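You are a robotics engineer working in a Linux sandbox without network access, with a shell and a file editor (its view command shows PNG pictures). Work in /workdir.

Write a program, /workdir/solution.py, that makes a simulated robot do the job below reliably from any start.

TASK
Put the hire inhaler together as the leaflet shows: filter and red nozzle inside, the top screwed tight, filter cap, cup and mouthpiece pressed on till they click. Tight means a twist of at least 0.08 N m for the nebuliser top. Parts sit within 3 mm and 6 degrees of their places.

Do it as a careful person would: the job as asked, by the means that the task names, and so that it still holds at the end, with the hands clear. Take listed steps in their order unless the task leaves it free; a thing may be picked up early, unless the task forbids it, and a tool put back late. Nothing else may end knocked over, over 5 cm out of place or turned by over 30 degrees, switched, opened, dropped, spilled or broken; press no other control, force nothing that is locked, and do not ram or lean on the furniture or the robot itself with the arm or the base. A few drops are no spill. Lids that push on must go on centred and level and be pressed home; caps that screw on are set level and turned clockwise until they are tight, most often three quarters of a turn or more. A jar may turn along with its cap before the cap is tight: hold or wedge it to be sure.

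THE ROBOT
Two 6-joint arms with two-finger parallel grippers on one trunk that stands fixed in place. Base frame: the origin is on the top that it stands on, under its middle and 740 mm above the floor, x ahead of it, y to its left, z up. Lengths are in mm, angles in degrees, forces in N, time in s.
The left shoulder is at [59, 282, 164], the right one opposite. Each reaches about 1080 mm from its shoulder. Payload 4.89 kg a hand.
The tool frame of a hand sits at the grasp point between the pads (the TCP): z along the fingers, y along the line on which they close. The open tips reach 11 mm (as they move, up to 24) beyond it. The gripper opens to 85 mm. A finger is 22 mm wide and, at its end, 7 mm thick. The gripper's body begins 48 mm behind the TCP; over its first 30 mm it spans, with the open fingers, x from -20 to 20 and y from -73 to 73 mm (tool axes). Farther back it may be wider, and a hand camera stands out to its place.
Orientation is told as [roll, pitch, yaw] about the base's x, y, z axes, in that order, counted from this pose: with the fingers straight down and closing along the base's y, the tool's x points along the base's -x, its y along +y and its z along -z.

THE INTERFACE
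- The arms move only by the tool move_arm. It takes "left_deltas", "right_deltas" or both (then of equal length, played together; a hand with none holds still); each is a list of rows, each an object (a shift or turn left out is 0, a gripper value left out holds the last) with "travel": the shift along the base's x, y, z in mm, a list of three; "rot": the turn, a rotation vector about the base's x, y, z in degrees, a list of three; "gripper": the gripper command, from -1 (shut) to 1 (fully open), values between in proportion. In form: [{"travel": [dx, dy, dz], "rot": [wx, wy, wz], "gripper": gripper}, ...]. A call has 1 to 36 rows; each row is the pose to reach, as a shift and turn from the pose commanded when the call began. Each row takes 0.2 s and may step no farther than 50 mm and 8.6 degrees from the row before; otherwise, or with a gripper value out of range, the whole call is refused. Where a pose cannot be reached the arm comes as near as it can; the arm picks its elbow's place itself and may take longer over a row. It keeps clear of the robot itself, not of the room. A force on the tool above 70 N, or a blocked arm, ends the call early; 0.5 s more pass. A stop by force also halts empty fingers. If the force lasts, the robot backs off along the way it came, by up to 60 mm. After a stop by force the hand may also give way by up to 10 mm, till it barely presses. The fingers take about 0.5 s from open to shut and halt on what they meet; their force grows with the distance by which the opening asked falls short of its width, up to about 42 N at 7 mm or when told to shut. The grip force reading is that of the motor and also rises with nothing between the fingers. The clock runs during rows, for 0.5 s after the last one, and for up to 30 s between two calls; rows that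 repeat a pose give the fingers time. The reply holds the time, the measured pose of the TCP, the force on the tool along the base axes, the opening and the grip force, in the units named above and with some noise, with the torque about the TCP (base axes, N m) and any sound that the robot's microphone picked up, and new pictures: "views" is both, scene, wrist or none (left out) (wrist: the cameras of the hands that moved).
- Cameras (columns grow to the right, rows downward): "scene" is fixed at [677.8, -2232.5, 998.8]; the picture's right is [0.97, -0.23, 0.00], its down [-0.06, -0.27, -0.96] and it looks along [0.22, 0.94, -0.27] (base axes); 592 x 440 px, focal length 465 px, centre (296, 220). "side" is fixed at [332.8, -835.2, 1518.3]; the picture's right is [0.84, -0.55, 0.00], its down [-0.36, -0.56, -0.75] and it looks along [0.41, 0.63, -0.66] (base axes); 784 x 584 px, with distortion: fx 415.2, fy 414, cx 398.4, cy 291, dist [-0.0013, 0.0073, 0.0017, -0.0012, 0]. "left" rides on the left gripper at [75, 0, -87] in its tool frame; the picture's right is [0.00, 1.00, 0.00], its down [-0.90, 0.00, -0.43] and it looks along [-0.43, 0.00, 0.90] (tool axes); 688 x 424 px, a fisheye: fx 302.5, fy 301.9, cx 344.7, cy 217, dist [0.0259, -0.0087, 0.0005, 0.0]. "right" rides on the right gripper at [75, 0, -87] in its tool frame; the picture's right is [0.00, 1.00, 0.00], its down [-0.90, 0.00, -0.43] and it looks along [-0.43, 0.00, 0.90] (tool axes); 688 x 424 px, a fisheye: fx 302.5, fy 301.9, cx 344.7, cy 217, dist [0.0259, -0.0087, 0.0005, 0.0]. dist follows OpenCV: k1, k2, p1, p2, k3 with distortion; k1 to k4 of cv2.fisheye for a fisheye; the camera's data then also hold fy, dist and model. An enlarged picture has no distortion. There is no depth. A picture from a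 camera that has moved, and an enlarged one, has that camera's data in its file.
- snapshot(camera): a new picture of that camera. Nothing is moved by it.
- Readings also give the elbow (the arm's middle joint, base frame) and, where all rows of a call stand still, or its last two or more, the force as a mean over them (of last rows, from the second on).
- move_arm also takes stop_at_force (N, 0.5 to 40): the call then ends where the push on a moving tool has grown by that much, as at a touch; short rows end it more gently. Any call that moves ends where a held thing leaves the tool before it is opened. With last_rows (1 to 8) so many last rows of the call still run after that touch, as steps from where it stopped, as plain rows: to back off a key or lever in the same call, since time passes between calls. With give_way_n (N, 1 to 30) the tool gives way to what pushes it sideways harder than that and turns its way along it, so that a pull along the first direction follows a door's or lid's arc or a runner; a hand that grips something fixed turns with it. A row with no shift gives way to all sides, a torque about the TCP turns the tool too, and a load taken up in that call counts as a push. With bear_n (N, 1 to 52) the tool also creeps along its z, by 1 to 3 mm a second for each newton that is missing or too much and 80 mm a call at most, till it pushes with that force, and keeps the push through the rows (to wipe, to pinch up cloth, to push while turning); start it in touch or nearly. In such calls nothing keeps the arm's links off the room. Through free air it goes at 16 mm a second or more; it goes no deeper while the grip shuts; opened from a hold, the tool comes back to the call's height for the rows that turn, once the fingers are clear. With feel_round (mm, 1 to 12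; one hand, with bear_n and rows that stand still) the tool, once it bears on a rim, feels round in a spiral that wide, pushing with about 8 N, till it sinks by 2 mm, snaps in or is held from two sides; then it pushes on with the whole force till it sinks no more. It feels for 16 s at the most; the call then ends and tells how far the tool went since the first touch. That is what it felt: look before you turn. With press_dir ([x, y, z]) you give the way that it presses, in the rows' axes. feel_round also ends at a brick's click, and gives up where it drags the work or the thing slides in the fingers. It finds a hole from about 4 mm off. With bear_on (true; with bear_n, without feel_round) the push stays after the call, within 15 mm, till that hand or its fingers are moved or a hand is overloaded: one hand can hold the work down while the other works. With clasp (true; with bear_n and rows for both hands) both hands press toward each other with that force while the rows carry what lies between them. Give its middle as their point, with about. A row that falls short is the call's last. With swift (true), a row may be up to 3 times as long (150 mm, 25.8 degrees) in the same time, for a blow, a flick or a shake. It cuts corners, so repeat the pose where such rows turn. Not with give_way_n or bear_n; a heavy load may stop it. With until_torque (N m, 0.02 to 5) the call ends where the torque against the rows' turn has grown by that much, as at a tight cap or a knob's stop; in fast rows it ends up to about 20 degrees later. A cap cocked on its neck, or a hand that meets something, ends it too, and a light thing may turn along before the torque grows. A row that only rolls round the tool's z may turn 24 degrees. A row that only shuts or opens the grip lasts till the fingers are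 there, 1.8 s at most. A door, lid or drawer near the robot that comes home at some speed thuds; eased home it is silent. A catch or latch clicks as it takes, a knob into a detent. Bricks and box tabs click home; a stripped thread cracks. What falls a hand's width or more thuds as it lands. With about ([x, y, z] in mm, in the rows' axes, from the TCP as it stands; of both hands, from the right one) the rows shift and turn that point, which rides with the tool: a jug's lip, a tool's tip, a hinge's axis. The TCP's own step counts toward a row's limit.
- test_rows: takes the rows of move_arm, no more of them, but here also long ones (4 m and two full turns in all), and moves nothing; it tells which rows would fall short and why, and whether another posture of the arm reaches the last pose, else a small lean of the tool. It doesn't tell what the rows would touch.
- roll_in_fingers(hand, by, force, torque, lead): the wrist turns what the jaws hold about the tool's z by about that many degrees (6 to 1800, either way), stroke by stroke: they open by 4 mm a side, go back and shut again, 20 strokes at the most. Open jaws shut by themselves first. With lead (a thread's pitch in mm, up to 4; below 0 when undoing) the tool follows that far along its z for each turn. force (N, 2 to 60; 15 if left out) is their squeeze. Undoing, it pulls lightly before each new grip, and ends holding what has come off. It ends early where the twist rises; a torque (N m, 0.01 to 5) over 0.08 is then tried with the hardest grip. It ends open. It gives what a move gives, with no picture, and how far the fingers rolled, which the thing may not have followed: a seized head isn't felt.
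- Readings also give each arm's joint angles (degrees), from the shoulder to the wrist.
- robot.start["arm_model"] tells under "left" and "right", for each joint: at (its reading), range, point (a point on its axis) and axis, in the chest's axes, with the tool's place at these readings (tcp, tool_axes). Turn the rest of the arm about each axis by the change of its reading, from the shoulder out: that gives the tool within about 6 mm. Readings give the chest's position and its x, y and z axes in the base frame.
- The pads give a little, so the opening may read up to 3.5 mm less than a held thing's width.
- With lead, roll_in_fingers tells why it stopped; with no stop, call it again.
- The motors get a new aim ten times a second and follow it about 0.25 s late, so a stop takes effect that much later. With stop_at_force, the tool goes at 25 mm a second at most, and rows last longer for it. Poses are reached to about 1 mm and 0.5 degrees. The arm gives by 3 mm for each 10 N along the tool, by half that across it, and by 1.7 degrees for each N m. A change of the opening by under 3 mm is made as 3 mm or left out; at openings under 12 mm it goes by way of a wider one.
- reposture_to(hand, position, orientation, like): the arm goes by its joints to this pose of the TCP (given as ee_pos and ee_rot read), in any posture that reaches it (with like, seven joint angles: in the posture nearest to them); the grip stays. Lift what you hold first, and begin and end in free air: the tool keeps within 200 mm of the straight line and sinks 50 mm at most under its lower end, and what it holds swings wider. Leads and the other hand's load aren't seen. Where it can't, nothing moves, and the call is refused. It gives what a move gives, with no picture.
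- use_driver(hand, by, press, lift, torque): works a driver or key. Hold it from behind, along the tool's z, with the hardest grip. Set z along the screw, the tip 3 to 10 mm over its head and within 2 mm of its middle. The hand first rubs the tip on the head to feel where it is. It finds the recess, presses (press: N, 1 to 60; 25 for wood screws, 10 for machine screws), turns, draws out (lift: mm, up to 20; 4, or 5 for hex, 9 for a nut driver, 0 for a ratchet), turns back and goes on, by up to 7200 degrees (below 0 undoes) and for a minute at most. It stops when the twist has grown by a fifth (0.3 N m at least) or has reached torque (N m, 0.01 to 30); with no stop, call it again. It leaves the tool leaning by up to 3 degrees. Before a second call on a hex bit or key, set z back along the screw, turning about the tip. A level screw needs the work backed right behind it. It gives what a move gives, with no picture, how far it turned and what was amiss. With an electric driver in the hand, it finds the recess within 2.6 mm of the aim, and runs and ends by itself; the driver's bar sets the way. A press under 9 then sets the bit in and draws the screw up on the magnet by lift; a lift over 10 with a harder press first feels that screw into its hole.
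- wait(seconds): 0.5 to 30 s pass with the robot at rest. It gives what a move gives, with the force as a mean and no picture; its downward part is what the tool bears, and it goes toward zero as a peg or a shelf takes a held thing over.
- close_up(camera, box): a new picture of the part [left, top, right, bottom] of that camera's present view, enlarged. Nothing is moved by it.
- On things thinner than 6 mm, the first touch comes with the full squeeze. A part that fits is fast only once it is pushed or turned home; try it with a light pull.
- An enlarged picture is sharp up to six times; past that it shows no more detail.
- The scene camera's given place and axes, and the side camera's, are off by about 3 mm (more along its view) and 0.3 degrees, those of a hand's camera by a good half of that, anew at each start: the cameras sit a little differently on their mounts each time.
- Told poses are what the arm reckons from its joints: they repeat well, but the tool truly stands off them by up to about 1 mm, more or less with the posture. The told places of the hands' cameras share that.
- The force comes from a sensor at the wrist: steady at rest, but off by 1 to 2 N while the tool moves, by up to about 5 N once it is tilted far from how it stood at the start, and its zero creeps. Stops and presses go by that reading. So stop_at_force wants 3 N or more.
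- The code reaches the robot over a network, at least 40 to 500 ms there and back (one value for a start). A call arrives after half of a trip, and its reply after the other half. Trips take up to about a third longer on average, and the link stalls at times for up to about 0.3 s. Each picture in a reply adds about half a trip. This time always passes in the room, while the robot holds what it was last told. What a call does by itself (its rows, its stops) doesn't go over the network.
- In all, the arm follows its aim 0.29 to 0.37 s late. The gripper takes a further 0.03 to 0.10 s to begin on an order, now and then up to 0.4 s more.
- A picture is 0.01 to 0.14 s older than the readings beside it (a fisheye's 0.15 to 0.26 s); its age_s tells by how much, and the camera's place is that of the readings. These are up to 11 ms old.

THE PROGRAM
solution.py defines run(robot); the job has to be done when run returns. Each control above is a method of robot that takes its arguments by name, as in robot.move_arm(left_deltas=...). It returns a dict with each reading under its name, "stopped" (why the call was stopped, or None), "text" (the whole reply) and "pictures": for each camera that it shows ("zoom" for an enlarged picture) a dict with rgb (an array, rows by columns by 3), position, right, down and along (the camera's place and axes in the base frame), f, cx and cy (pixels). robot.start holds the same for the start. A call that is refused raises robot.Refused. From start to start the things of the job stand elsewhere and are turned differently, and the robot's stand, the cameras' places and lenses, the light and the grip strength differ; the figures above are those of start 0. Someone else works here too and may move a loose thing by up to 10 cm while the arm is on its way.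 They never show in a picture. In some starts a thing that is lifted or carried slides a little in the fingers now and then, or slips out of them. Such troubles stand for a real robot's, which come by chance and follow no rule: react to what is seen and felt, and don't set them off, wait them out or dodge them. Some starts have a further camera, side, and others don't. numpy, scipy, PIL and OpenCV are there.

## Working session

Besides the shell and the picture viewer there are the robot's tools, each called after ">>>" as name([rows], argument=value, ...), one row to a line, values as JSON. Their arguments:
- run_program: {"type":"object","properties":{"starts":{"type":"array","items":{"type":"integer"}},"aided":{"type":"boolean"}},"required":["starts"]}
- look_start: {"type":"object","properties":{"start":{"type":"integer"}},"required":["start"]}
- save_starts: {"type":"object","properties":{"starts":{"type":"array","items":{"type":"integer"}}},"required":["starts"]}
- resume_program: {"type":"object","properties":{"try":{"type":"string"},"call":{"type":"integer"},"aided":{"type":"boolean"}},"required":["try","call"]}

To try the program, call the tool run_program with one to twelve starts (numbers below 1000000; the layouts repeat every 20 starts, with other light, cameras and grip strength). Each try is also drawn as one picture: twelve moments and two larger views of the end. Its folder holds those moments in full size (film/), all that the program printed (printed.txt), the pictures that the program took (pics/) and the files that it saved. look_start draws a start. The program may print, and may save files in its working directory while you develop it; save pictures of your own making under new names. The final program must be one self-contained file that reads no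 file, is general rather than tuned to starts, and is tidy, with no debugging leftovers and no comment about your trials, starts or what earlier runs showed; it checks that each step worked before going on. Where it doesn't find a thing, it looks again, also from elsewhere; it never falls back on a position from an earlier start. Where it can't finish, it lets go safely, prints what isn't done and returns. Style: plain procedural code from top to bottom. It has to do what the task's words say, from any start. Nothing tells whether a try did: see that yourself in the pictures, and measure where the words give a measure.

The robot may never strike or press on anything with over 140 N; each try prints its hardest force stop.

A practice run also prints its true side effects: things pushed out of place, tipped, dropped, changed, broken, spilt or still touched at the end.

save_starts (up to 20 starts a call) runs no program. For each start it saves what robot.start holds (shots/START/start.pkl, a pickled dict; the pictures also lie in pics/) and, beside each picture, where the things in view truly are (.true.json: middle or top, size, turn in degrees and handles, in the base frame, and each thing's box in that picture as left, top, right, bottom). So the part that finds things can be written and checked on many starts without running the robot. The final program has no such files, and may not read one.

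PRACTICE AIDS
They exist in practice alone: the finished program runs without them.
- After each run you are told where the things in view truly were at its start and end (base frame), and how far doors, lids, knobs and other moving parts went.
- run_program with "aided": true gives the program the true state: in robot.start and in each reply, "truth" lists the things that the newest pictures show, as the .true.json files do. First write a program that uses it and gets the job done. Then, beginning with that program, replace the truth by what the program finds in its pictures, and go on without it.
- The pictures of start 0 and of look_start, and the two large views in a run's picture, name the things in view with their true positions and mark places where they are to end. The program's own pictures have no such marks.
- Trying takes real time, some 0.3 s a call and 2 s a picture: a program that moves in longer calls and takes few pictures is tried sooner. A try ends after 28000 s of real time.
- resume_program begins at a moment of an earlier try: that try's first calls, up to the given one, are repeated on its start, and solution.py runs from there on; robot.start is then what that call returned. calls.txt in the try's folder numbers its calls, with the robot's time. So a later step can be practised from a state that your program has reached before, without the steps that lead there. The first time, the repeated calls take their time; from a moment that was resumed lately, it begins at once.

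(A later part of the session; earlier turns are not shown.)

```bash
cd /workdir && cat src/c_vision.py src/d_fit.py
```

```text
# ---------------------------------------------------------------- finding things in pictures

def project(picture, points):
    """Pixel coordinates of points in the base frame."""
    x, y, z = (np.moveaxis((points - picture["position"]) @ camera_axes(picture), -1, 0))
    if picture.get("model") == "fisheye":
        sideways = np.hypot(x, y) + 1e-9
        angle = np.minimum(np.arctan2(sideways, z), 1.6)
        scale = angle * np.polyval([*picture["dist"][::-1], 1], angle ** 2) / sideways
    else:
        scale = 1 / np.maximum(z, 1)
    return np.stack([picture["cx"] + picture["f"] * scale * x,
                     picture["cy"] + picture.get("fy", picture["f"]) * scale * y], -1)


def camera_axes(picture):
    return np.column_stack([picture["right"], picture["down"], picture["along"]])


def in_place(points, pose):
    return points @ pose[1].T + pose[0]


def in_frame(image, pixels, margin=0):
    return np.all((pixels > margin) & (pixels < np.array(image.shape[1::-1]) - margin), axis=-1)


def values_at(image, pixels):
    columns = np.clip(pixels[..., 0].astype(int), 0, image.shape[1] - 1)
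    return image[np.clip(pixels[..., 1].astype(int), 0, image.shape[0] - 1), columns]


def shadow_of(picture, bodies, margin):
    """Mask of the pixels that convex bodies cover."""
    mask = np.zeros(picture["rgb"].shape[:2], np.uint8)
    for body in bodies:
        middles = (body[:, None] + body[None]).reshape(-1, 3) / 2 if len(body) < 20 else body
        cv2.fillConvexPoly(mask, cv2.convexHull(project(picture, middles).astype(np.int32)), 1)
    return cv2.dilate(mask, np.ones((2 * margin + 1, 2 * margin + 1))) > 0


def likeness(picture, name):
    """How well each pixel fits a thing's colour, 0 to 1. The green table is the reference."""
    if "tones" not in picture:
        red, green, blue = cv2.split(np.log(cv2.GaussianBlur(picture["rgb"].astype(np.float32), (0, 0), 0.8) + 8))
        tones = np.dstack([(red + green + blue) / 3, green - (red + blue) / 2, red - blue])
        greenness = cv2.blur(tones[..., 1], (7, 7))
        picture["tones"] = tones - np.median(tones[greenness > np.percentile(greenness, 97) - 0.03], axis=0)
    middle, spread = COLOURS[name]
    return np.exp(-0.5 * (((picture["tones"] - middle) / spread) ** 2).sum(axis=2))


def probes(name):
    """Points that lie within a thing's silhouette, and points that lie around it."""
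    if name in ("compressor", "leaflet"):
        x, y = (85, 65) if name == "compressor" else (210, 150)
        inner, outer = (np.vstack([border(x + d, y + d, 4) for d in steps]) for steps in ((-4, -12, -50), (5, 15, 30)))
        if name == "leaflet":
            return on_leaflet(inner), on_leaflet(outer)
        return inner + 72 * UP, outer + 60 * UP
    radius, height = PARTS[name]["width"] / 2, PARTS[name]["height"]
    inner = np.vstack([ring(0.35 * radius, height / 2)[::10], ring(0.75 * radius, height / 2)[::5]])
    outer = ring(radius + 0.4 * height + 6, height / 2)[::2]
    if name == "mouthpiece":
        return (np.vstack([inner, lattice((-5, 5), (-38, -28, -18, 20), [28])]),
                np.vstack([lattice((-26, 26), (-40, -20, 0, 20), [25]), lattice((-10, 10), (-54, 38), [28])]))
    return inner, outer


def search(pictures, name, known):
    """The likeliest rough poses of a thing on the table, with scores from 0 to 1. Known things are masked out."""
    inner, outer = probes(name)
    small = name in PARTS
    views = [(picture, likeness(picture, name), likeness(picture, "table"),
              ~shadow_of(picture, [in_place(HULLS[n].points[HULLS[n].vertices], p) for n, p in known.items()], 2))
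             for picture in pictures]

    def scores(guesses):
        turns = Rotation.from_euler("z", guesses[:, 2], degrees=True).as_matrix()
        points = np.vstack([inner, outer]) @ turns.transpose(0, 2, 1) + guesses[:, None] * [1, 1, 0]
        total, weight = 0, 0.3
        for picture, alike, table, free in views:
            pixels = project(picture, points)
            seen = in_frame(free, pixels) & values_at(free, pixels)
            match = values_at(alike, pixels)
            apart = (1 - match) * (values_at(table, pixels) if small else 1)
            within, around = seen[:, :len(inner)], seen[:, len(inner):]
            share = within.mean(axis=1) * (around.mean(axis=1) > 0.3)
            total += share * ((match[:, :len(inner)] * within).sum(axis=1) / (within.sum(axis=1) + 0.5)
                              * (apart[:, len(inner):] * around).sum(axis=1) / (around.sum(axis=1) + 0.5))
            weight += share
        return total / weight

    pitch = {"leaflet": 45, "compressor": 25, "mouthpiece": 14}.get(name, 6)
    yaws = [0] if small and name != "mouthpiece" else range(0, 180 if name == "compressor" else 360, 20)
    guesses = lattice(np.arange(-120, 720, pitch), np.arange(-450, 450, pitch), yaws)
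    rough = scores(guesses)
    for _ in range(3):
        best, step = guesses[np.argsort(-rough)[:40]], np.array([pitch, pitch, 20.0 * (len(yaws) > 1)])
        for keep in (30, 20, 10, 5, 3, 1):
            step *= 0.55
            best = np.unique((best[:, None] + step * lattice(*[(-1, 0, 1)] * 3)).reshape(-1, 3), axis=0)
            best = best[np.argsort(-scores(best))[:keep]]
        if scores(best)[0] < 0.08:
            return
        yield (at_height(best[0], 0), turn(UP, best[0, 2])), scores(best)[0]
        rough[np.linalg.norm(guesses[:, :2] - best[0, :2], axis=1) < 25 + 2 * pitch] = 0


# ---------------------------------------------------------------- measuring things by their outlines

def outline(picture, name, pose, hidden):
    """The visible outline: points in the thing's own axes, their pixels and their normals."""
    pieces = [p[cv2.convexHull(project(picture, in_place(p, pose)).astype(np.float32), returnPoints=False)[:, 0]]
              for p in PIECES.get(name, [])]
    eye = (picture["position"] - pose[0]) @ pose[1]
    grazing = 0.2 * np.linalg.norm(eye)
    marks = [mark for mark in MARKS.get(name, []) if len(mark) > 4 or pose[1][2, 2] > 0.9]    # slots only if upright
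    loops = pieces + [mark for mark in marks if eye[2] - mark[0, 2] > grazing]
    loops += FOOT_MARKS.get(name, []) if eye[2] < -grazing else []
    corners = [project(picture, in_place(loop, pose)) for loop in loops]
    sides = [np.roll(c, -1, axis=0) - c for c in corners]
    lengths = [np.linalg.norm(s, axis=1) + 1e-9 for s in sides]
    outward = [s[:, ::-1] * [1, -1] / n[:, None] for s, n in zip(sides, lengths)]
    spacing = max(2.0, 0.7 * picture["f"] / np.linalg.norm(eye))
    points, normals = [], []
    for k, loop in enumerate(loops):
        reached = np.concatenate([[0], np.cumsum(lengths[k])])
        i, t = np.divmod(np.interp(np.arange(0, reached[-1] - 0.1, spacing), reached, np.arange(len(reached))), 1)
        i, t = i.astype(int), t[:, None]
        pixels = corners[k][i] + t * sides[k][i]
        keep = np.ones(len(i), bool)
        for j in range(len(pieces) if k < len(pieces) else 0):
            beyond = (pixels @ outward[j].T - (corners[j] * outward[j]).sum(axis=1)).max(axis=1)
            keep &= beyond > (0.01 if j > k else -0.01)
        points.append(((1 - t) * loop[i] + t * np.roll(loop, -1, axis=0)[i])[keep])
        normals.append(outward[k][i][keep])
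    points, normals = np.vstack(points), np.vstack(normals)
    pixels = project(picture, in_place(points, pose))
    seen = in_frame(hidden, pixels, 3) & ~values_at(hidden, pixels)
    return points[seen], pixels[seen], normals[seen], seen.sum() / max(len(seen), 30)


def smoothed(picture, blur):
    key = f"smoothed {blur}"
    if key not in picture:
        picture[key] = cv2.GaussianBlur(np.sqrt(picture["rgb"].astype(np.float32)), (0, 0), blur)
    return picture[key]


def contrast(image, pixels, step):
    """Difference in colour between a step to one side of each pixel and a step to the other."""
    one, two = (cv2.remap(image, (pixels + side - 0.5).astype(np.float32), None, cv2.INTER_LINEAR,
                          borderMode=cv2.BORDER_REPLICATE) for side in (step, -step))
    return np.linalg.norm(one - two, axis=2)


def edges_near(picture, pixels, normals, reach):
    """The likeliest edge along each normal, and how clearly it runs along the outline, 0 to 1."""
    image, steps = smoothed(picture, 1.2), np.arange(-reach - 0.5, reach + 0.51, 0.5)
    slopes = contrast(image, pixels[:, None] + steps[:, None] * normals[:, None], 0.5 * normals[:, None])
    best = np.argmax((slopes * np.exp(-0.5 * (steps / reach) ** 2))[:, 1:-1], axis=1) + 1
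    before, peak, after = (slopes[np.arange(len(best)), best + d] for d in (-1, 0, 1))
    offsets = steps[best] + np.clip(0.25 * (before - after) / np.minimum(before - 2 * peak + after, -1e-6), -0.5, 0.5)
    edges = pixels + offsets[:, None] * normals
    askew = contrast(image, edges[None], normals[:, ::-1] * [0.5, -0.5])[0]
    return edges, np.clip((peak - 2 * askew) / 0.1, 0, 1)


def moved(pose, change, frame=np.eye(3)):
    """A pose shifted (mm) and turned (degrees) along a frame's axes, about a point 20 mm up the thing."""
    axes = turn(frame @ change[3:6], 1) @ pose[1]
    return pose[0] + frame @ change[:3] + 20 * (pose[1] - axes)[:, 2], axes


def solve(scene, spread, start=0.0):
    """Fit outlines to edges. scene(x) lists (picture, name, pose, hidden); spread is each unknown's likely size.

    Returns x and the share of the outlines that lies on edges.
    """
    spread = np.asarray(spread, float)
    x = start / np.maximum(spread, 1e-9)
    for reach in (10, 8, 6, 4, 3, 3):
        matches, clear = [], np.zeros(0)
        for picture, name, pose, hidden in scene(x * spread):
            points, pixels, normals, share = outline(picture, name, pose, hidden)
            if share < 0.25:
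                return x * spread, 0.0
            edges, weights = edges_near(picture, pixels, normals, reach)
            matches.append((points, normals, edges))
            clear = np.append(clear, weights)

        def errors(y):
            return np.concatenate([((project(picture, in_place(points, pose)) - edges) * normals).sum(axis=1)
                                   for (picture, _, pose, _), (points, normals, edges) in zip(scene(y * spread), matches)])

        error = errors(x)
        slopes = np.column_stack([errors(x + d) - error for d in 0.01 * np.eye(len(x))]) / 0.01
        for _ in range(3):
            weighted = slopes.T * clear / (1 + (3 * error / reach) ** 2) / 8
            step = np.linalg.solve(weighted @ slopes + np.eye(len(x)), weighted @ error + x)
            x, error = x - step, error - slopes @ step
    return x * spread, float(np.mean(clear * (np.abs(error) < 2.5)))


def slid_into_place(picture, name, pose, hidden, reach):
    """The pose, slid level to where most of its outline meets edges, and a score for that."""
    _, pixels, normals, share = outline(picture, name, pose, hidden)
    if share < 0.25:
        return pose, 0.0
    middle = in_place(20 * UP, pose)
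    per_mm = project(picture, middle + np.eye(3)[:2]) - project(picture, middle)
    pitch = np.clip(3 / np.linalg.norm(per_mm[0]), reach / 80, reach / 2)
    shifts = lattice(np.arange(-reach, reach, pitch), np.arange(-reach, reach, pitch), [0])
    image, spots = smoothed(picture, 2.5), pixels[::2] + (shifts[:, :2] @ per_mm)[:, None]
    slopes = contrast(image, spots, 2 * normals[::2]) - contrast(image, spots, normals[::2, ::-1] * [2, -2])
    score = (slopes / (np.abs(slopes) + 0.4) * ~values_at(hidden, spots)).mean(axis=1)
    return (pose[0] + shifts[score.argmax()], pose[1]), score.max()


def evidence(picture, name, fit, hidden):
    """By how many points a fitted outline's supported part outweighs the rest."""
    return (fit[1] - 0.45) * max(len(outline(picture, name, fit[0], hidden)[0]), 30)


def measure(picture, name, guesses, hidden, reach, spread, frame=np.eye(3)):
    """The best fitting pose within reach of one of the guesses, and its support from 0 to 1."""
    slid = sorted((slid_into_place(picture, name, guess, hidden, reach) for guess in guesses), key=lambda s: -s[1])
    fits = []
    for pose in [guesses[0]] + [pose for pose, _ in slid[:6]]:
        change, support = solve(lambda x: [(picture, name, moved(pose, x, frame), hidden)], spread)
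        fits.append((moved(pose, change, frame), support))
    return max(fits, key=lambda fit: evidence(picture, name, fit, hidden))


def corrected(picture, mount):
    """The picture with its camera's told place corrected by a shift and turn in the camera's axes."""
    axes = camera_axes(picture)
    right, down, along = (axes @ turn(mount[3:6], 1)).T
    return dict(picture, position=picture["position"] + axes @ mount[:3], right=right, down=down, along=along)


def finger_bodies(tool, width):
    tip = tip_reach(width)
    return [in_place(lattice((-11.5, 11.5), side * (width / 2 + np.array(ys)), tip - np.array(zs)), tool)
            for side in (-1, 1) for ys, zs in (((-0.3, 8), (0, 40)), ((6, 17), (10, 42)), ((2, 35), (40, 62)))]
```

```bash
cd /workdir && cat src/e_move.py src/f_look.py
```

```text
# ---------------------------------------------------------------- what is known while the job runs

READINGS = {}    # the newest readings
PLACES = {}      # name -> pose, as last seen, of each thing that is not in a hand
ATTACHED = []    # ports, and parts that sit on the compressor, in the order they came
HELD = {}        # hand -> (name, pose in the tool's axes)
SPOTS = []       # points of the table on and between which parts have been seen standing
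CAMERAS = {}     # hand -> (a picture, the tool's pose at that moment)
MOUNTS = {}      # hand -> correction of its camera's told place
SOUNDS = []      # what the microphone has picked up since the present part was taken
TRIED = []       # (hand, tool pose) of grasps that have not got the present part
PARKED = {}      # hand -> joint angles from which it overlooks the table


class Trouble(Exception):
    """A step did not work out."""


def other(hand):
    return HANDS[1 - HANDS.index(hand)]


def note(reply):
    READINGS.update(reply)
    SOUNDS.extend(line for line in reply["text"].splitlines() if line.startswith("heard"))
    return reply


def tool_pose(hand):
    axes = Rotation.from_euler("xyz", READINGS[hand + "_ee_rot"], degrees=True).as_matrix()
    return np.array(READINGS[hand + "_ee_pos"], float), axes @ TOOL_DOWN


def joints_of(hand):
    return np.delete(np.array(READINGS[hand + "_joint angles"], float), 2)


def opening(hand):
    return READINGS[hand + "_width"]


def held_pose(hand):
    return chained(tool_pose(hand), HELD[hand][1])


def chained(outer, inner):
    return in_place(inner[0], outer), outer[1] @ inner[1]


def inverse(pose):
    return -pose[0] @ pose[1], pose[1].T


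def shifted(pose, vector):
    return pose[0] + vector, pose[1]


def drawn_back(tool, distance):
    return shifted(tool, -distance * tool[1][:, 2])


def tilt(pose):
    return np.degrees(np.arccos(np.clip(pose[1][2, 2], -1, 1)))


def yaw_of(pose):
    return heading(pose[1][:, 0])


def swing_from(start, end):
    """The rotation vector, in degrees, that turns one set of axes into another."""
    return Rotation.from_matrix(end @ start.T).as_rotvec(degrees=True)


def is_near(one, two):
    return np.linalg.norm(one[0] - two[0]) < 20 and np.linalg.norm(swing_from(one[1], two[1])) < 21


# ---------------------------------------------------------------- keeping clear

MOST_RISK = 9000    # beyond this cost, a pose runs into something


def gaps(hand, joints, width, ignore=(), load=None, other_joints=None):
    """Clearance of fingers, gripper, forearm and upper arm (rows) from the table and each obstacle (columns)."""
    position, axes, links = arm_frames(hand, joints)
    fingers, body = hand_balls(width)
    if load:
        fingers = np.vstack([fingers, placed(BALLS[load[0]], *load[1])])
    groups = [placed(fingers, position, axes), placed(body, position, axes), link_balls(links[4:]), link_balls(links[1:4])]
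    balls, starts = np.vstack(groups), np.cumsum([0] + [len(group) for group in groups[:-1]])
    far_position, far_axes, far_links = arm_frames(other(hand), joints_of(other(hand)) if other_joints is None else other_joints)
    far_hand = placed(np.vstack(hand_balls(opening(other(hand)) if other_joints is None else 40)), far_position, far_axes)
    columns = [balls[:, 2]] + [(cdist(balls[:, :3], solid[:, :3]) - solid[:, 3]).min(axis=1)
                               for solid in (POLE, link_balls(far_links), far_hand, link_balls(links[:3]))]
    columns[-1][starts[2]:] = np.inf
    columns += [depth_outside(name, pose, balls[:, :3]) for name, pose in PLACES.items() if name not in ignore]
    return np.minimum.reduceat(np.column_stack(columns) - balls[:, 3:], starts)


def depth_outside(name, pose, points):
    """Roughly how far points lie outside a thing's convex hull."""
    return (((points - pose[0]) @ pose[1]) @ FACES[name][:, :3].T + FACES[name][:, 3]).max(axis=1)


def risk(hand, poses, width, **scene):
    """0 where there is room for all these poses, more the tighter it gets, infinite if one is out of reach."""
    worst = 0.0
    for pose in poses:
        joints = joints_for(hand, *pose)
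        if joints is None:
            return np.inf
        gap = gaps(hand, joints, width, **scene)
        gap[0, 0] = 4 * gap[0, 0] + 9    # fingertips may come close to the table
        near_limit = np.maximum(0, 8 - np.minimum(joints - JOINT_RANGE[:, 0], JOINT_RANGE[:, 1] - joints))
        worst = max(worst, (np.maximum(0, 25 - gap) ** 2 + 40 * np.maximum(0, 6 - gap) ** 2).sum() + 20 * near_limit.sum())
    return worst


def effort(hand, poses, width, **scene):
    """The risk of poses while the other arm is parked, and a little for the wrist's way to the last one."""
    cost = risk(hand, poses, width, other_joints=PARKED[other(hand)], **scene)
    return cost if cost == np.inf else cost + 0.3 * abs(joints_for(hand, *poses[-1])[5] - joints_of(hand)[5])


def cheapest(options, failure):
    """What follows the cost in the cheapest of some tuples."""
    cost, *choice = min(options, key=lambda option: option[0], default=[np.inf])
    if cost > MOST_RISK:
        raise Trouble(failure)
    return choice


def with_sequel(options, sequel, count):
    """The cheapest few options, each with the cost of what has to follow it added."""
    totals = []
    for cost, *choice in sorted(options, key=lambda option: option[0])[:count]:
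        if cost < min([MOST_RISK] + [total[0] for total in totals]):
            totals.append((cost + sequel(*choice), *choice))
    return totals


def blocked_view(tool, point):
    """Whether the compressor or the leaflet stands between a hand's camera and a point."""
    line = np.linspace(in_place(CAMERA_ON_TOOL, tool), point, 12)[:-1]
    return any(depth_outside(name, PLACES[name], line).min() < 12 for name in ("compressor", "leaflet") if name in PLACES)


# ---------------------------------------------------------------- moving

def send(robot, hand, rows, **options):
    """Run rows of (shift, rotation vector). Returns why the call was stopped, or None."""
    deltas = [{"travel": [float(v) for v in shift], "rot": [float(v) for v in swing]} for shift, swing in rows]
    stopped = note(robot.move_arm(**{hand + "_deltas": deltas}, **options))["stopped"]
    if hand in HELD and (opening(hand) < 6 or "left the tool" in (stopped or "")):
        raise Trouble(f"the {HELD[hand][0]} has slipped out of the fingers")
    return stopped


def follow(robot, hand, poses, **options):
    """Move through poses, in rows as short as the arm needs them."""
    origin, facing = position, axes = tool_pose(hand)
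    steps = []
    for goal, goal_axes in poses:
        swing = swing_from(axes, goal_axes)
        count = int(max(np.linalg.norm(goal - position) / 45, np.linalg.norm(swing) / 8.3)) + 1
        steps += [(position + (goal - position) * t, turn(swing, t) @ axes) for t in np.arange(1, count + 1) / count]
        position, axes = goal, goal_axes
    for first in range(0, len(steps), 20):
        batch = steps[first:first + 20]
        rows = [(p - origin, swing_from(facing, a)) for p, a in batch]
        stopped = send(robot, hand, rows + rows[-1:], **options)
        if stopped:
            return stopped
        origin, facing = batch[-1]
    return None


def shift(robot, hand, vector, pitch=30.0, **options):
    """Move straight by a vector, in rows of about pitch mm. Returns why the move ended early, or None."""
    goal, count = tool_pose(hand)[0] + vector, min(int(np.linalg.norm(vector) / pitch) + 1, 35)
    rows = [(vector * k / count, (0, 0, 0)) for k in range(1, count + 1)]
    stopped = send(robot, hand, rows + rows[-1:], **options)
    if "left the tool" in (stopped or ""):    # empty fingers have come off what they pressed
        return shift(robot, hand, goal - tool_pose(hand)[0], pitch, **options)
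    return stopped


def rise_to(robot, hand, height):
    if tool_pose(hand)[0][2] < height:
        shift(robot, hand, (height - tool_pose(hand)[0][2]) * UP, 15)


def set_opening(robot, hand, width):
    note(robot.move_arm(**{hand + "_deltas": [{"gripper": float(np.clip(width / 42.5 - 1, -1, 1))}] * 2}))


def approach(robot, hand, grasp, name):
    """Move straight to a grasp, feeling for anything in the way."""
    stopped = shift(robot, hand, grasp[0] - tool_pose(hand)[0], 4, stop_at_force=7)
    if stopped or np.linalg.norm(grasp[0] - tool_pose(hand)[0]) > 3:
        raise Trouble(f"the fingers did not get round the {name}")


def grip(robot, hand, name, width, squeeze=85):
    """Close the fingers to less than a part's width, and check that they have it."""
    set_opening(robot, hand, width - squeeze)
    if abs(opening(hand) - width) > 5:
        raise Trouble(f"the fingers did not get the {name}")


def joint_steps(hand, start, end):
    """Joint angles on the way from start to end, about one row apart."""
    frames = [arm_frames(hand, joints)[:2] for joints in np.linspace(start, end, 13)]
    rows = sum(max(np.linalg.norm(b[0] - a[0]) / 40, np.linalg.norm(swing_from(a[1], b[1])) / 7.5)
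               for a, b in zip(frames, frames[1:]))
    return list(np.linspace(start, end, int(rows) + 2)[1:])


def ascent(hand, pose, height):
    """Joint angles on the way straight up from a pose to a height, as far as the arm reaches."""
    heights = np.linspace(pose[0][2], height, max(int(np.ceil((height - pose[0][2]) / 40)), 0) + 1)[1:]
    steps = [joints_for(hand, at_height(pose[0], z), pose[1]) for z in heights]
    return list(takewhile(lambda joints: joints is not None, steps))


def travel(robot, hand, goal):
    """Go up, across and down to a pose, at the lowest height that keeps clear of everything."""
    first, last = joints_of(hand), joints_for(hand, *goal)
    if last is None:
        raise Trouble("a pose is out of reach")
    start, scene = arm_frames(hand, first)[:2], dict(width=opening(hand), load=HELD.get(hand))
    needed = np.minimum(np.minimum(gaps(hand, first, **scene), gaps(hand, last, **scene)) - 3, 18)
    best = -np.inf, None
    for height in np.arange(min(start[0][2], goal[0][2]), 620, 30):
        up, down = [first] + ascent(hand, start, height), [last] + ascent(hand, goal, height)
        way = up[1:] + joint_steps(hand, up[-1], down[-1]) + down[-2::-1]
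        room = min((gaps(hand, joints, **scene) - needed).min() for joints in way)
        if room > best[0] + 1:
            best = room, way
        if room >= 0:
            break
    if best[0] < -10:
        raise Trouble("there is no clear way")
    if follow(robot, hand, [arm_frames(hand, joints)[:2] for joints in best[1][:-1]] + [goal]):
        raise Trouble("the arm met something on its way")
    miss = np.linalg.norm(tool_pose(hand)[0] - goal[0])
    if miss > 10:
        raise Trouble("the arm fell short of its pose")
    if miss > 0.7:
        follow(robot, hand, [goal])


def rise_from_start(robot, hand):
    """Fold the arm up and back, which is clear of the table wherever the things stand."""
    start = joints_of(hand)
    raised = np.array([start[0], start[1], 40 - start[1], 40, 90, start[5]])
    parked = np.array([start[0], -25, 65, 40, 90, start[5]])
    position = arm_frames(hand, parked)[0]
    parked[4:] = joints_for(hand, position, tool_axes(heading([280, 0, 0] - position), 5))[4:]
    way = joint_steps(hand, start, raised) + joint_steps(hand, raised, parked)
    PARKED[hand] = parked
    if follow(robot, hand, [arm_frames(hand, joints)[:2] for joints in way]):
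        raise Trouble("the arm met something on its way up")


def is_parked(hand):
    return np.abs(joints_of(hand) - PARKED[hand]).max() < 3


def park(robot, hand):
    if not is_parked(hand):
        travel(robot, hand, arm_frames(hand, PARKED[hand])[:2])


# ---------------------------------------------------------------- looking

def wide_picture(robot, hand):
    note(robot.wait(seconds=0.5))
    picture = robot.snapshot(camera=hand)["pictures"][hand]
    CAMERAS[hand] = picture, tool_pose(hand)
    return corrected(picture, MOUNTS.get(hand, np.zeros(6)))


def close_picture(robot, hand, point, radius):
    """An enlarged picture around a point, or None if the camera does not see it."""
    note(robot.wait(seconds=0.5))
    earlier, tool = CAMERAS[hand]
    then = in_place(in_place(point, inverse(tool_pose(hand))), tool)
    middle = project(earlier, then)
    if not in_frame(earlier["rgb"], middle, 8):
        return None
    half = np.clip(earlier["f"] * radius / np.linalg.norm(then - earlier["position"]), 58, 200)
    corner = np.clip(middle - half, 0, np.array(earlier["rgb"].shape[1::-1]) - 2 * half)
    picture = robot.close_up(camera=hand, box=[int(v) for v in (*corner, *(corner + 2 * half))])["pictures"]["zoom"]
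    return corrected(picture, MOUNTS.get(hand, np.zeros(6)))


def body_of(name, pose):
    return in_place(HULLS[name].points[HULLS[name].vertices], pose)


def cover_of(picture, hand, names=(), bodies=()):
    """Mask of the hand's fingers, of some things (held or not), and of further bodies."""
    held = [in_place(piece, held_pose(hand)) for name in names if name not in PLACES for piece in PIECES[name]]
    placed_things = [body_of(name, PLACES[name]) for name in names if name in PLACES]
    return shadow_of(picture, [*finger_bodies(tool_pose(hand), opening(hand)), *held, *placed_things, *bodies], 3)


def in_hand(hand):
    return [HELD[hand][0]] if hand in HELD else []


# ---------------------------------------------------------------- the compressor and what sits on it

def at_port(port):
    """The port and the parts on it, from the bottom up."""
    return [name for name in ATTACHED if name == port or name in PARTS and PARTS[name]["port"] == port]


def landmarks():
    """The uppermost thing at each port, but for the nozzle, which the cup hides."""
    return [[name for name in at_port(port) if name != "nozzle"][-1] for port in PORTS]


def attach(name, height, yaw):
    PLACES[name] = at_height(PLACES[PARTS[name]["port"]][0], height), turn(UP, yaw)
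    ATTACHED.append(name)


def detach(name):
    ATTACHED.remove(name)
    del PLACES[name]


def twist_of(name, pose):
    """By how many degrees a part is turned from the way it should point on the compressor."""
    period = PARTS[name].get("period")
    return wrap(yaw_of(pose) - yaw_of(PLACES["compressor"]), period) if period else 0.0


def move_compressor(pose):
    origin, swing = PLACES["compressor"][0], yaw_of(pose) - yaw_of(PLACES["compressor"])
    for name in ["compressor", *ATTACHED]:
        PLACES[name] = pose[0] + turn(UP, swing) @ (PLACES[name][0] - origin), turn(UP, yaw_of(PLACES[name]) + swing)


def compressor_between(filter_port, air_port):
    axes = turn(UP, heading(air_port - filter_port))
    return at_height((filter_port + air_port) / 2 - axes @ sum(PORTS.values()) / 2, 0), axes


def view_of(picture, hand, name):
    """The shape that shows of something on the compressor, and a mask of what may hide it."""
    later = [n for n in ATTACHED[ATTACHED.index(name) + 1:] if n in PARTS]
    return "filled port" if name == "filter" else name, cover_of(picture, hand, later + in_hand(hand))


def measure_attached(picture, hand, name, reach, height_spread=0):
    shape, hidden = view_of(picture, hand, name)
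    yaws = (0, -5, 5, -10, 10, -15, 15, -20, 20) if "period" in PARTS.get(name, {}) else (0,)
    guesses = [(PLACES[name][0], turn(UP, yaw) @ PLACES[name][1]) for yaw in yaws]
    return measure(picture, shape, guesses, hidden, reach, (3, 3, height_spread, 0, 0, 10 * (len(yaws) > 1)))


def confirm_compressor(robot, hand, pose):
    """Check a rough pose against what stands at the two ports, either way round."""
    picture, before = close_picture(robot, hand, at_height(pose[0], 105), 95), PLACES["compressor"]
    for flip in (0, 180) if picture else ():
        move_compressor((pose[0], pose[1] @ turn(UP, flip)))
        fits = {name: measure_attached(picture, hand, name, 14) for name in landmarks()}
        ends = [seen[0] for seen, _ in fits.values()]
        if min(support for _, support in fits.values()) > SEEN and abs(np.linalg.norm((ends[1] - ends[0])[:2]) - 88) < 3:
            move_compressor(compressor_between(*ends))
            PLACES.update({name: (PLACES[name][0], seen[1]) for name, (seen, _) in fits.items()})
            return True
    move_compressor(before)
    return False


def overlooks(hand):
    """Poses from which a hand's camera sees both ports from close by, the easiest first."""
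    middle = at_height(PLACES["compressor"][0], max(body_of(name, PLACES[name])[:, 2].max() for name in landmarks()))
    poses = [(middle + turn(UP, yaw) @ [20, 0, 70], tool_axes(yaw)) for yaw in range(0, 360, 15)]
    return sorted(((effort(hand, [pose], 85), pose) for pose in poses), key=lambda option: option[0])


def calibrate(robot, hand):
    """Find how the hand's camera sits on its mount, from the compressor's ports seen from several sides."""
    names, options = landmarks(), overlooks(hand)
    poses = [pose for cost, pose in options[:15] if cost < options[0][0] + 200]
    if not poses:
        raise Trouble("the compressor is out of reach")
    poses.sort(key=lambda pose: joints_for(hand, *pose)[5])
    if effort(hand, poses[:1], 85) > effort(hand, poses[-1:], 85):
        poses.reverse()
    views = []
    for pose in (poses[0], shifted(poses[len(poses) // 2], 60 * UP), poses[-1]):
        travel(robot, hand, pose)
        picture = close_picture(robot, hand, sum(in_place(10 * UP, PLACES[name]) for name in names) / 2, 72)
        for k, name in enumerate(names if picture else ()):
            seen, support = measure_attached(picture, hand, name, 12, 3)
            if support > SEEN:
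                views.append((picture, k, seen, *view_of(picture, hand, name)))
    if len(views) < 4 or len({view[1] for view in views}) < 2:
        raise Trouble("the compressor is not where it was")

    def end(x, k):
        return shifted(PLACES[names[k]], np.append(x[6 + 2 * k:8 + 2 * k], 0))

    def misses(y):
        x = y * spread
        return np.concatenate([y] + [(project(corrected(picture, x), body_of(shape, (end(x, k)[0], seen[1])))
                                      - project(picture, body_of(shape, seen)))[::9].ravel()
                                     for picture, k, seen, shape, _ in views])

    spread = np.array([2, 2, 3, 0.2, 0.2, 0.2, 5, 5, 5, 5])
    rough = least_squares(misses, np.zeros(10)).x * spread
    change, support = solve(lambda x: [(corrected(picture, rough + x), shape, end(rough + x, k), hidden)
                                       for picture, k, _, shape, hidden in views], spread / 2)
    if support < SEEN + 0.1:
        raise Trouble("the views of the compressor disagree")
    MOUNTS[hand] = (rough + change)[:6]
    move_compressor(compressor_between(end(rough + change, 0)[0], end(rough + change, 1)[0]))


def take_over(robot, hand):
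    """Get the other arm out of the way and this one ready for fine work."""
    park(robot, other(hand))
    if hand not in MOUNTS:
        calibrate(robot, hand)


def inspect(robot, hand):
    """Check from close above that the parts fitted so far are on the compressor, and measure it anew."""
    for attempt in range(3):
        set_opening(robot, hand, 85)
        travel(robot, hand, overlooks(hand)[6 * attempt][1])
        if confirm_compressor(robot, hand, PLACES["compressor"]):
            return
        if find_in_view(robot, ["compressor"]) and attempt:
            break
    raise Trouble("the compressor does not look as it should")


# ---------------------------------------------------------------- finding things

def resting(name, spot, lean, spin):
    """Poses of a part whose middle is over a spot of a level surface, at every heading that looks different."""
    poses = []
    for yaw in range(0, 360 if lean % 180 else PARTS[name].get("period", 1), 6):
        axes = turn(UP, yaw) @ turn([0, 1, 0], lean) @ turn(UP, spin)
        poses.append((spot - at_height(PARTS[name]["height"] / 2 * axes[:, 2], body_of(name, (0, axes))[:, 2].min()), axes))
    return poses


def spot_under(name, pose):
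    return at_height(in_place(PARTS[name]["height"] / 2 * UP, pose), body_of(name, pose)[:, 2].min())


def confirm_part(robot, hand, name, spots, reach=22):
    """Look for a loose part near some spots of one level surface, and note how it rests."""
    middle = np.mean(spots, axis=0)
    picture = close_picture(robot, hand, middle + 20 * UP, 55 + 0.7 * np.linalg.norm(spots[0] - middle))
    if picture is None:
        return False
    lid = [in_place(border(85, 65, 1) + 74 * UP, PLACES["compressor"])] if middle[2] < 50 else []
    hidden = cover_of(picture, hand, [n for n in PLACES if n in PIECES and n != name], lid)
    fits = []
    for lean, spin in [(0, 0), *RESTS[name]]:
        wobble = 0 < lean < 90    # propped on a tube's end, it tips to one side
        guesses = [pose for spot in spots for pose in resting(name, spot, lean, spin)]
        fits.append(measure(picture, name, guesses, hidden, reach, (3, 3, 0.7 * wobble, 6 * wobble, 6 * wobble, 10)))
    pose, support = max(fits, key=lambda fit: evidence(picture, name, fit, hidden) * (1.2 if fit is fits[0] else 1))
    if support < SEEN + 0.1 or outline(picture, name, pose, hidden)[3] < 0.55:
        return False
    if name == "filter" and name in PLACES and pose[1][:, 2] @ PLACES[name][1][:, 2] < -0.5:    # its ends look alike
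        pose = chained(pose, (PARTS[name]["height"] * UP, TOOL_DOWN))
    PLACES[name] = pose
    return True


def find_in_view(robot, names):
    """Look for things with both hand cameras from where they are. Returns the names still missing."""
    pictures = {hand: wide_picture(robot, hand) for hand in HANDS}
    missing = list(names)

    def nearest(point):
        return sorted(HANDS, key=lambda hand: np.linalg.norm(pictures[hand]["position"] - point))

    for name in names:
        known = {n: p for n, p in PLACES.items() if n not in missing and n not in ATTACHED}
        found = False
        for pose, score in search(list(pictures.values()), name, known):
            if name == "leaflet":
                views = [(p, np.zeros(p["rgb"].shape[:2], bool)) for p in pictures.values()]
                change, _ = solve(lambda x: [(p, name, moved(pose, x), hidden) for p, hidden in views], (8, 8, 0, 0, 0, 3))
                PLACES[name], found = moved(pose, change), score > 0.25
            elif name == "compressor":
                found = any(confirm_compressor(robot, hand, pose) for hand in nearest(pose[0]))
            else:
                found = any(confirm_part(robot, hand, name, [pose[0]]) for hand in nearest(pose[0]))
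            if found:
                break
        if not found and name in PARTS and "compressor" not in missing:
            spots = in_place(lattice((-63, -21, 21, 63), (-42, 0, 42), [74]), PLACES["compressor"])
            found = any(confirm_part(robot, hand, name, spots) for hand in nearest(spots.mean(axis=0)))
        if found:
            missing.remove(name)
        elif name == "compressor":
            break
    return missing


def find(robot, hand, names):
    """Find things anew: from where the hands are, from their parked poses, then from lower down all round."""
    names = find_in_view(robot, names)
    if names and not is_parked(hand):
        park(robot, hand)
        names = find_in_view(robot, names)
    for spot in ((300, 0), (150, -150), (150, 150), (450, 200), (450, -150)) if names else ():
        poses = [(np.array([*spot, 340.0]), tool_axes(yaw)) for yaw in range(0, 360, 30)]
        hand, pose = cheapest([(effort(h, [p], 85), h, p) for h in HANDS for p in poses], "no lookout is in reach")
        park(robot, other(hand))
        travel(robot, hand, pose)
        names = find_in_view(robot, names)
        if not names:
            break
    if names:
        raise Trouble("could not find the " + " and the ".join(names))
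```

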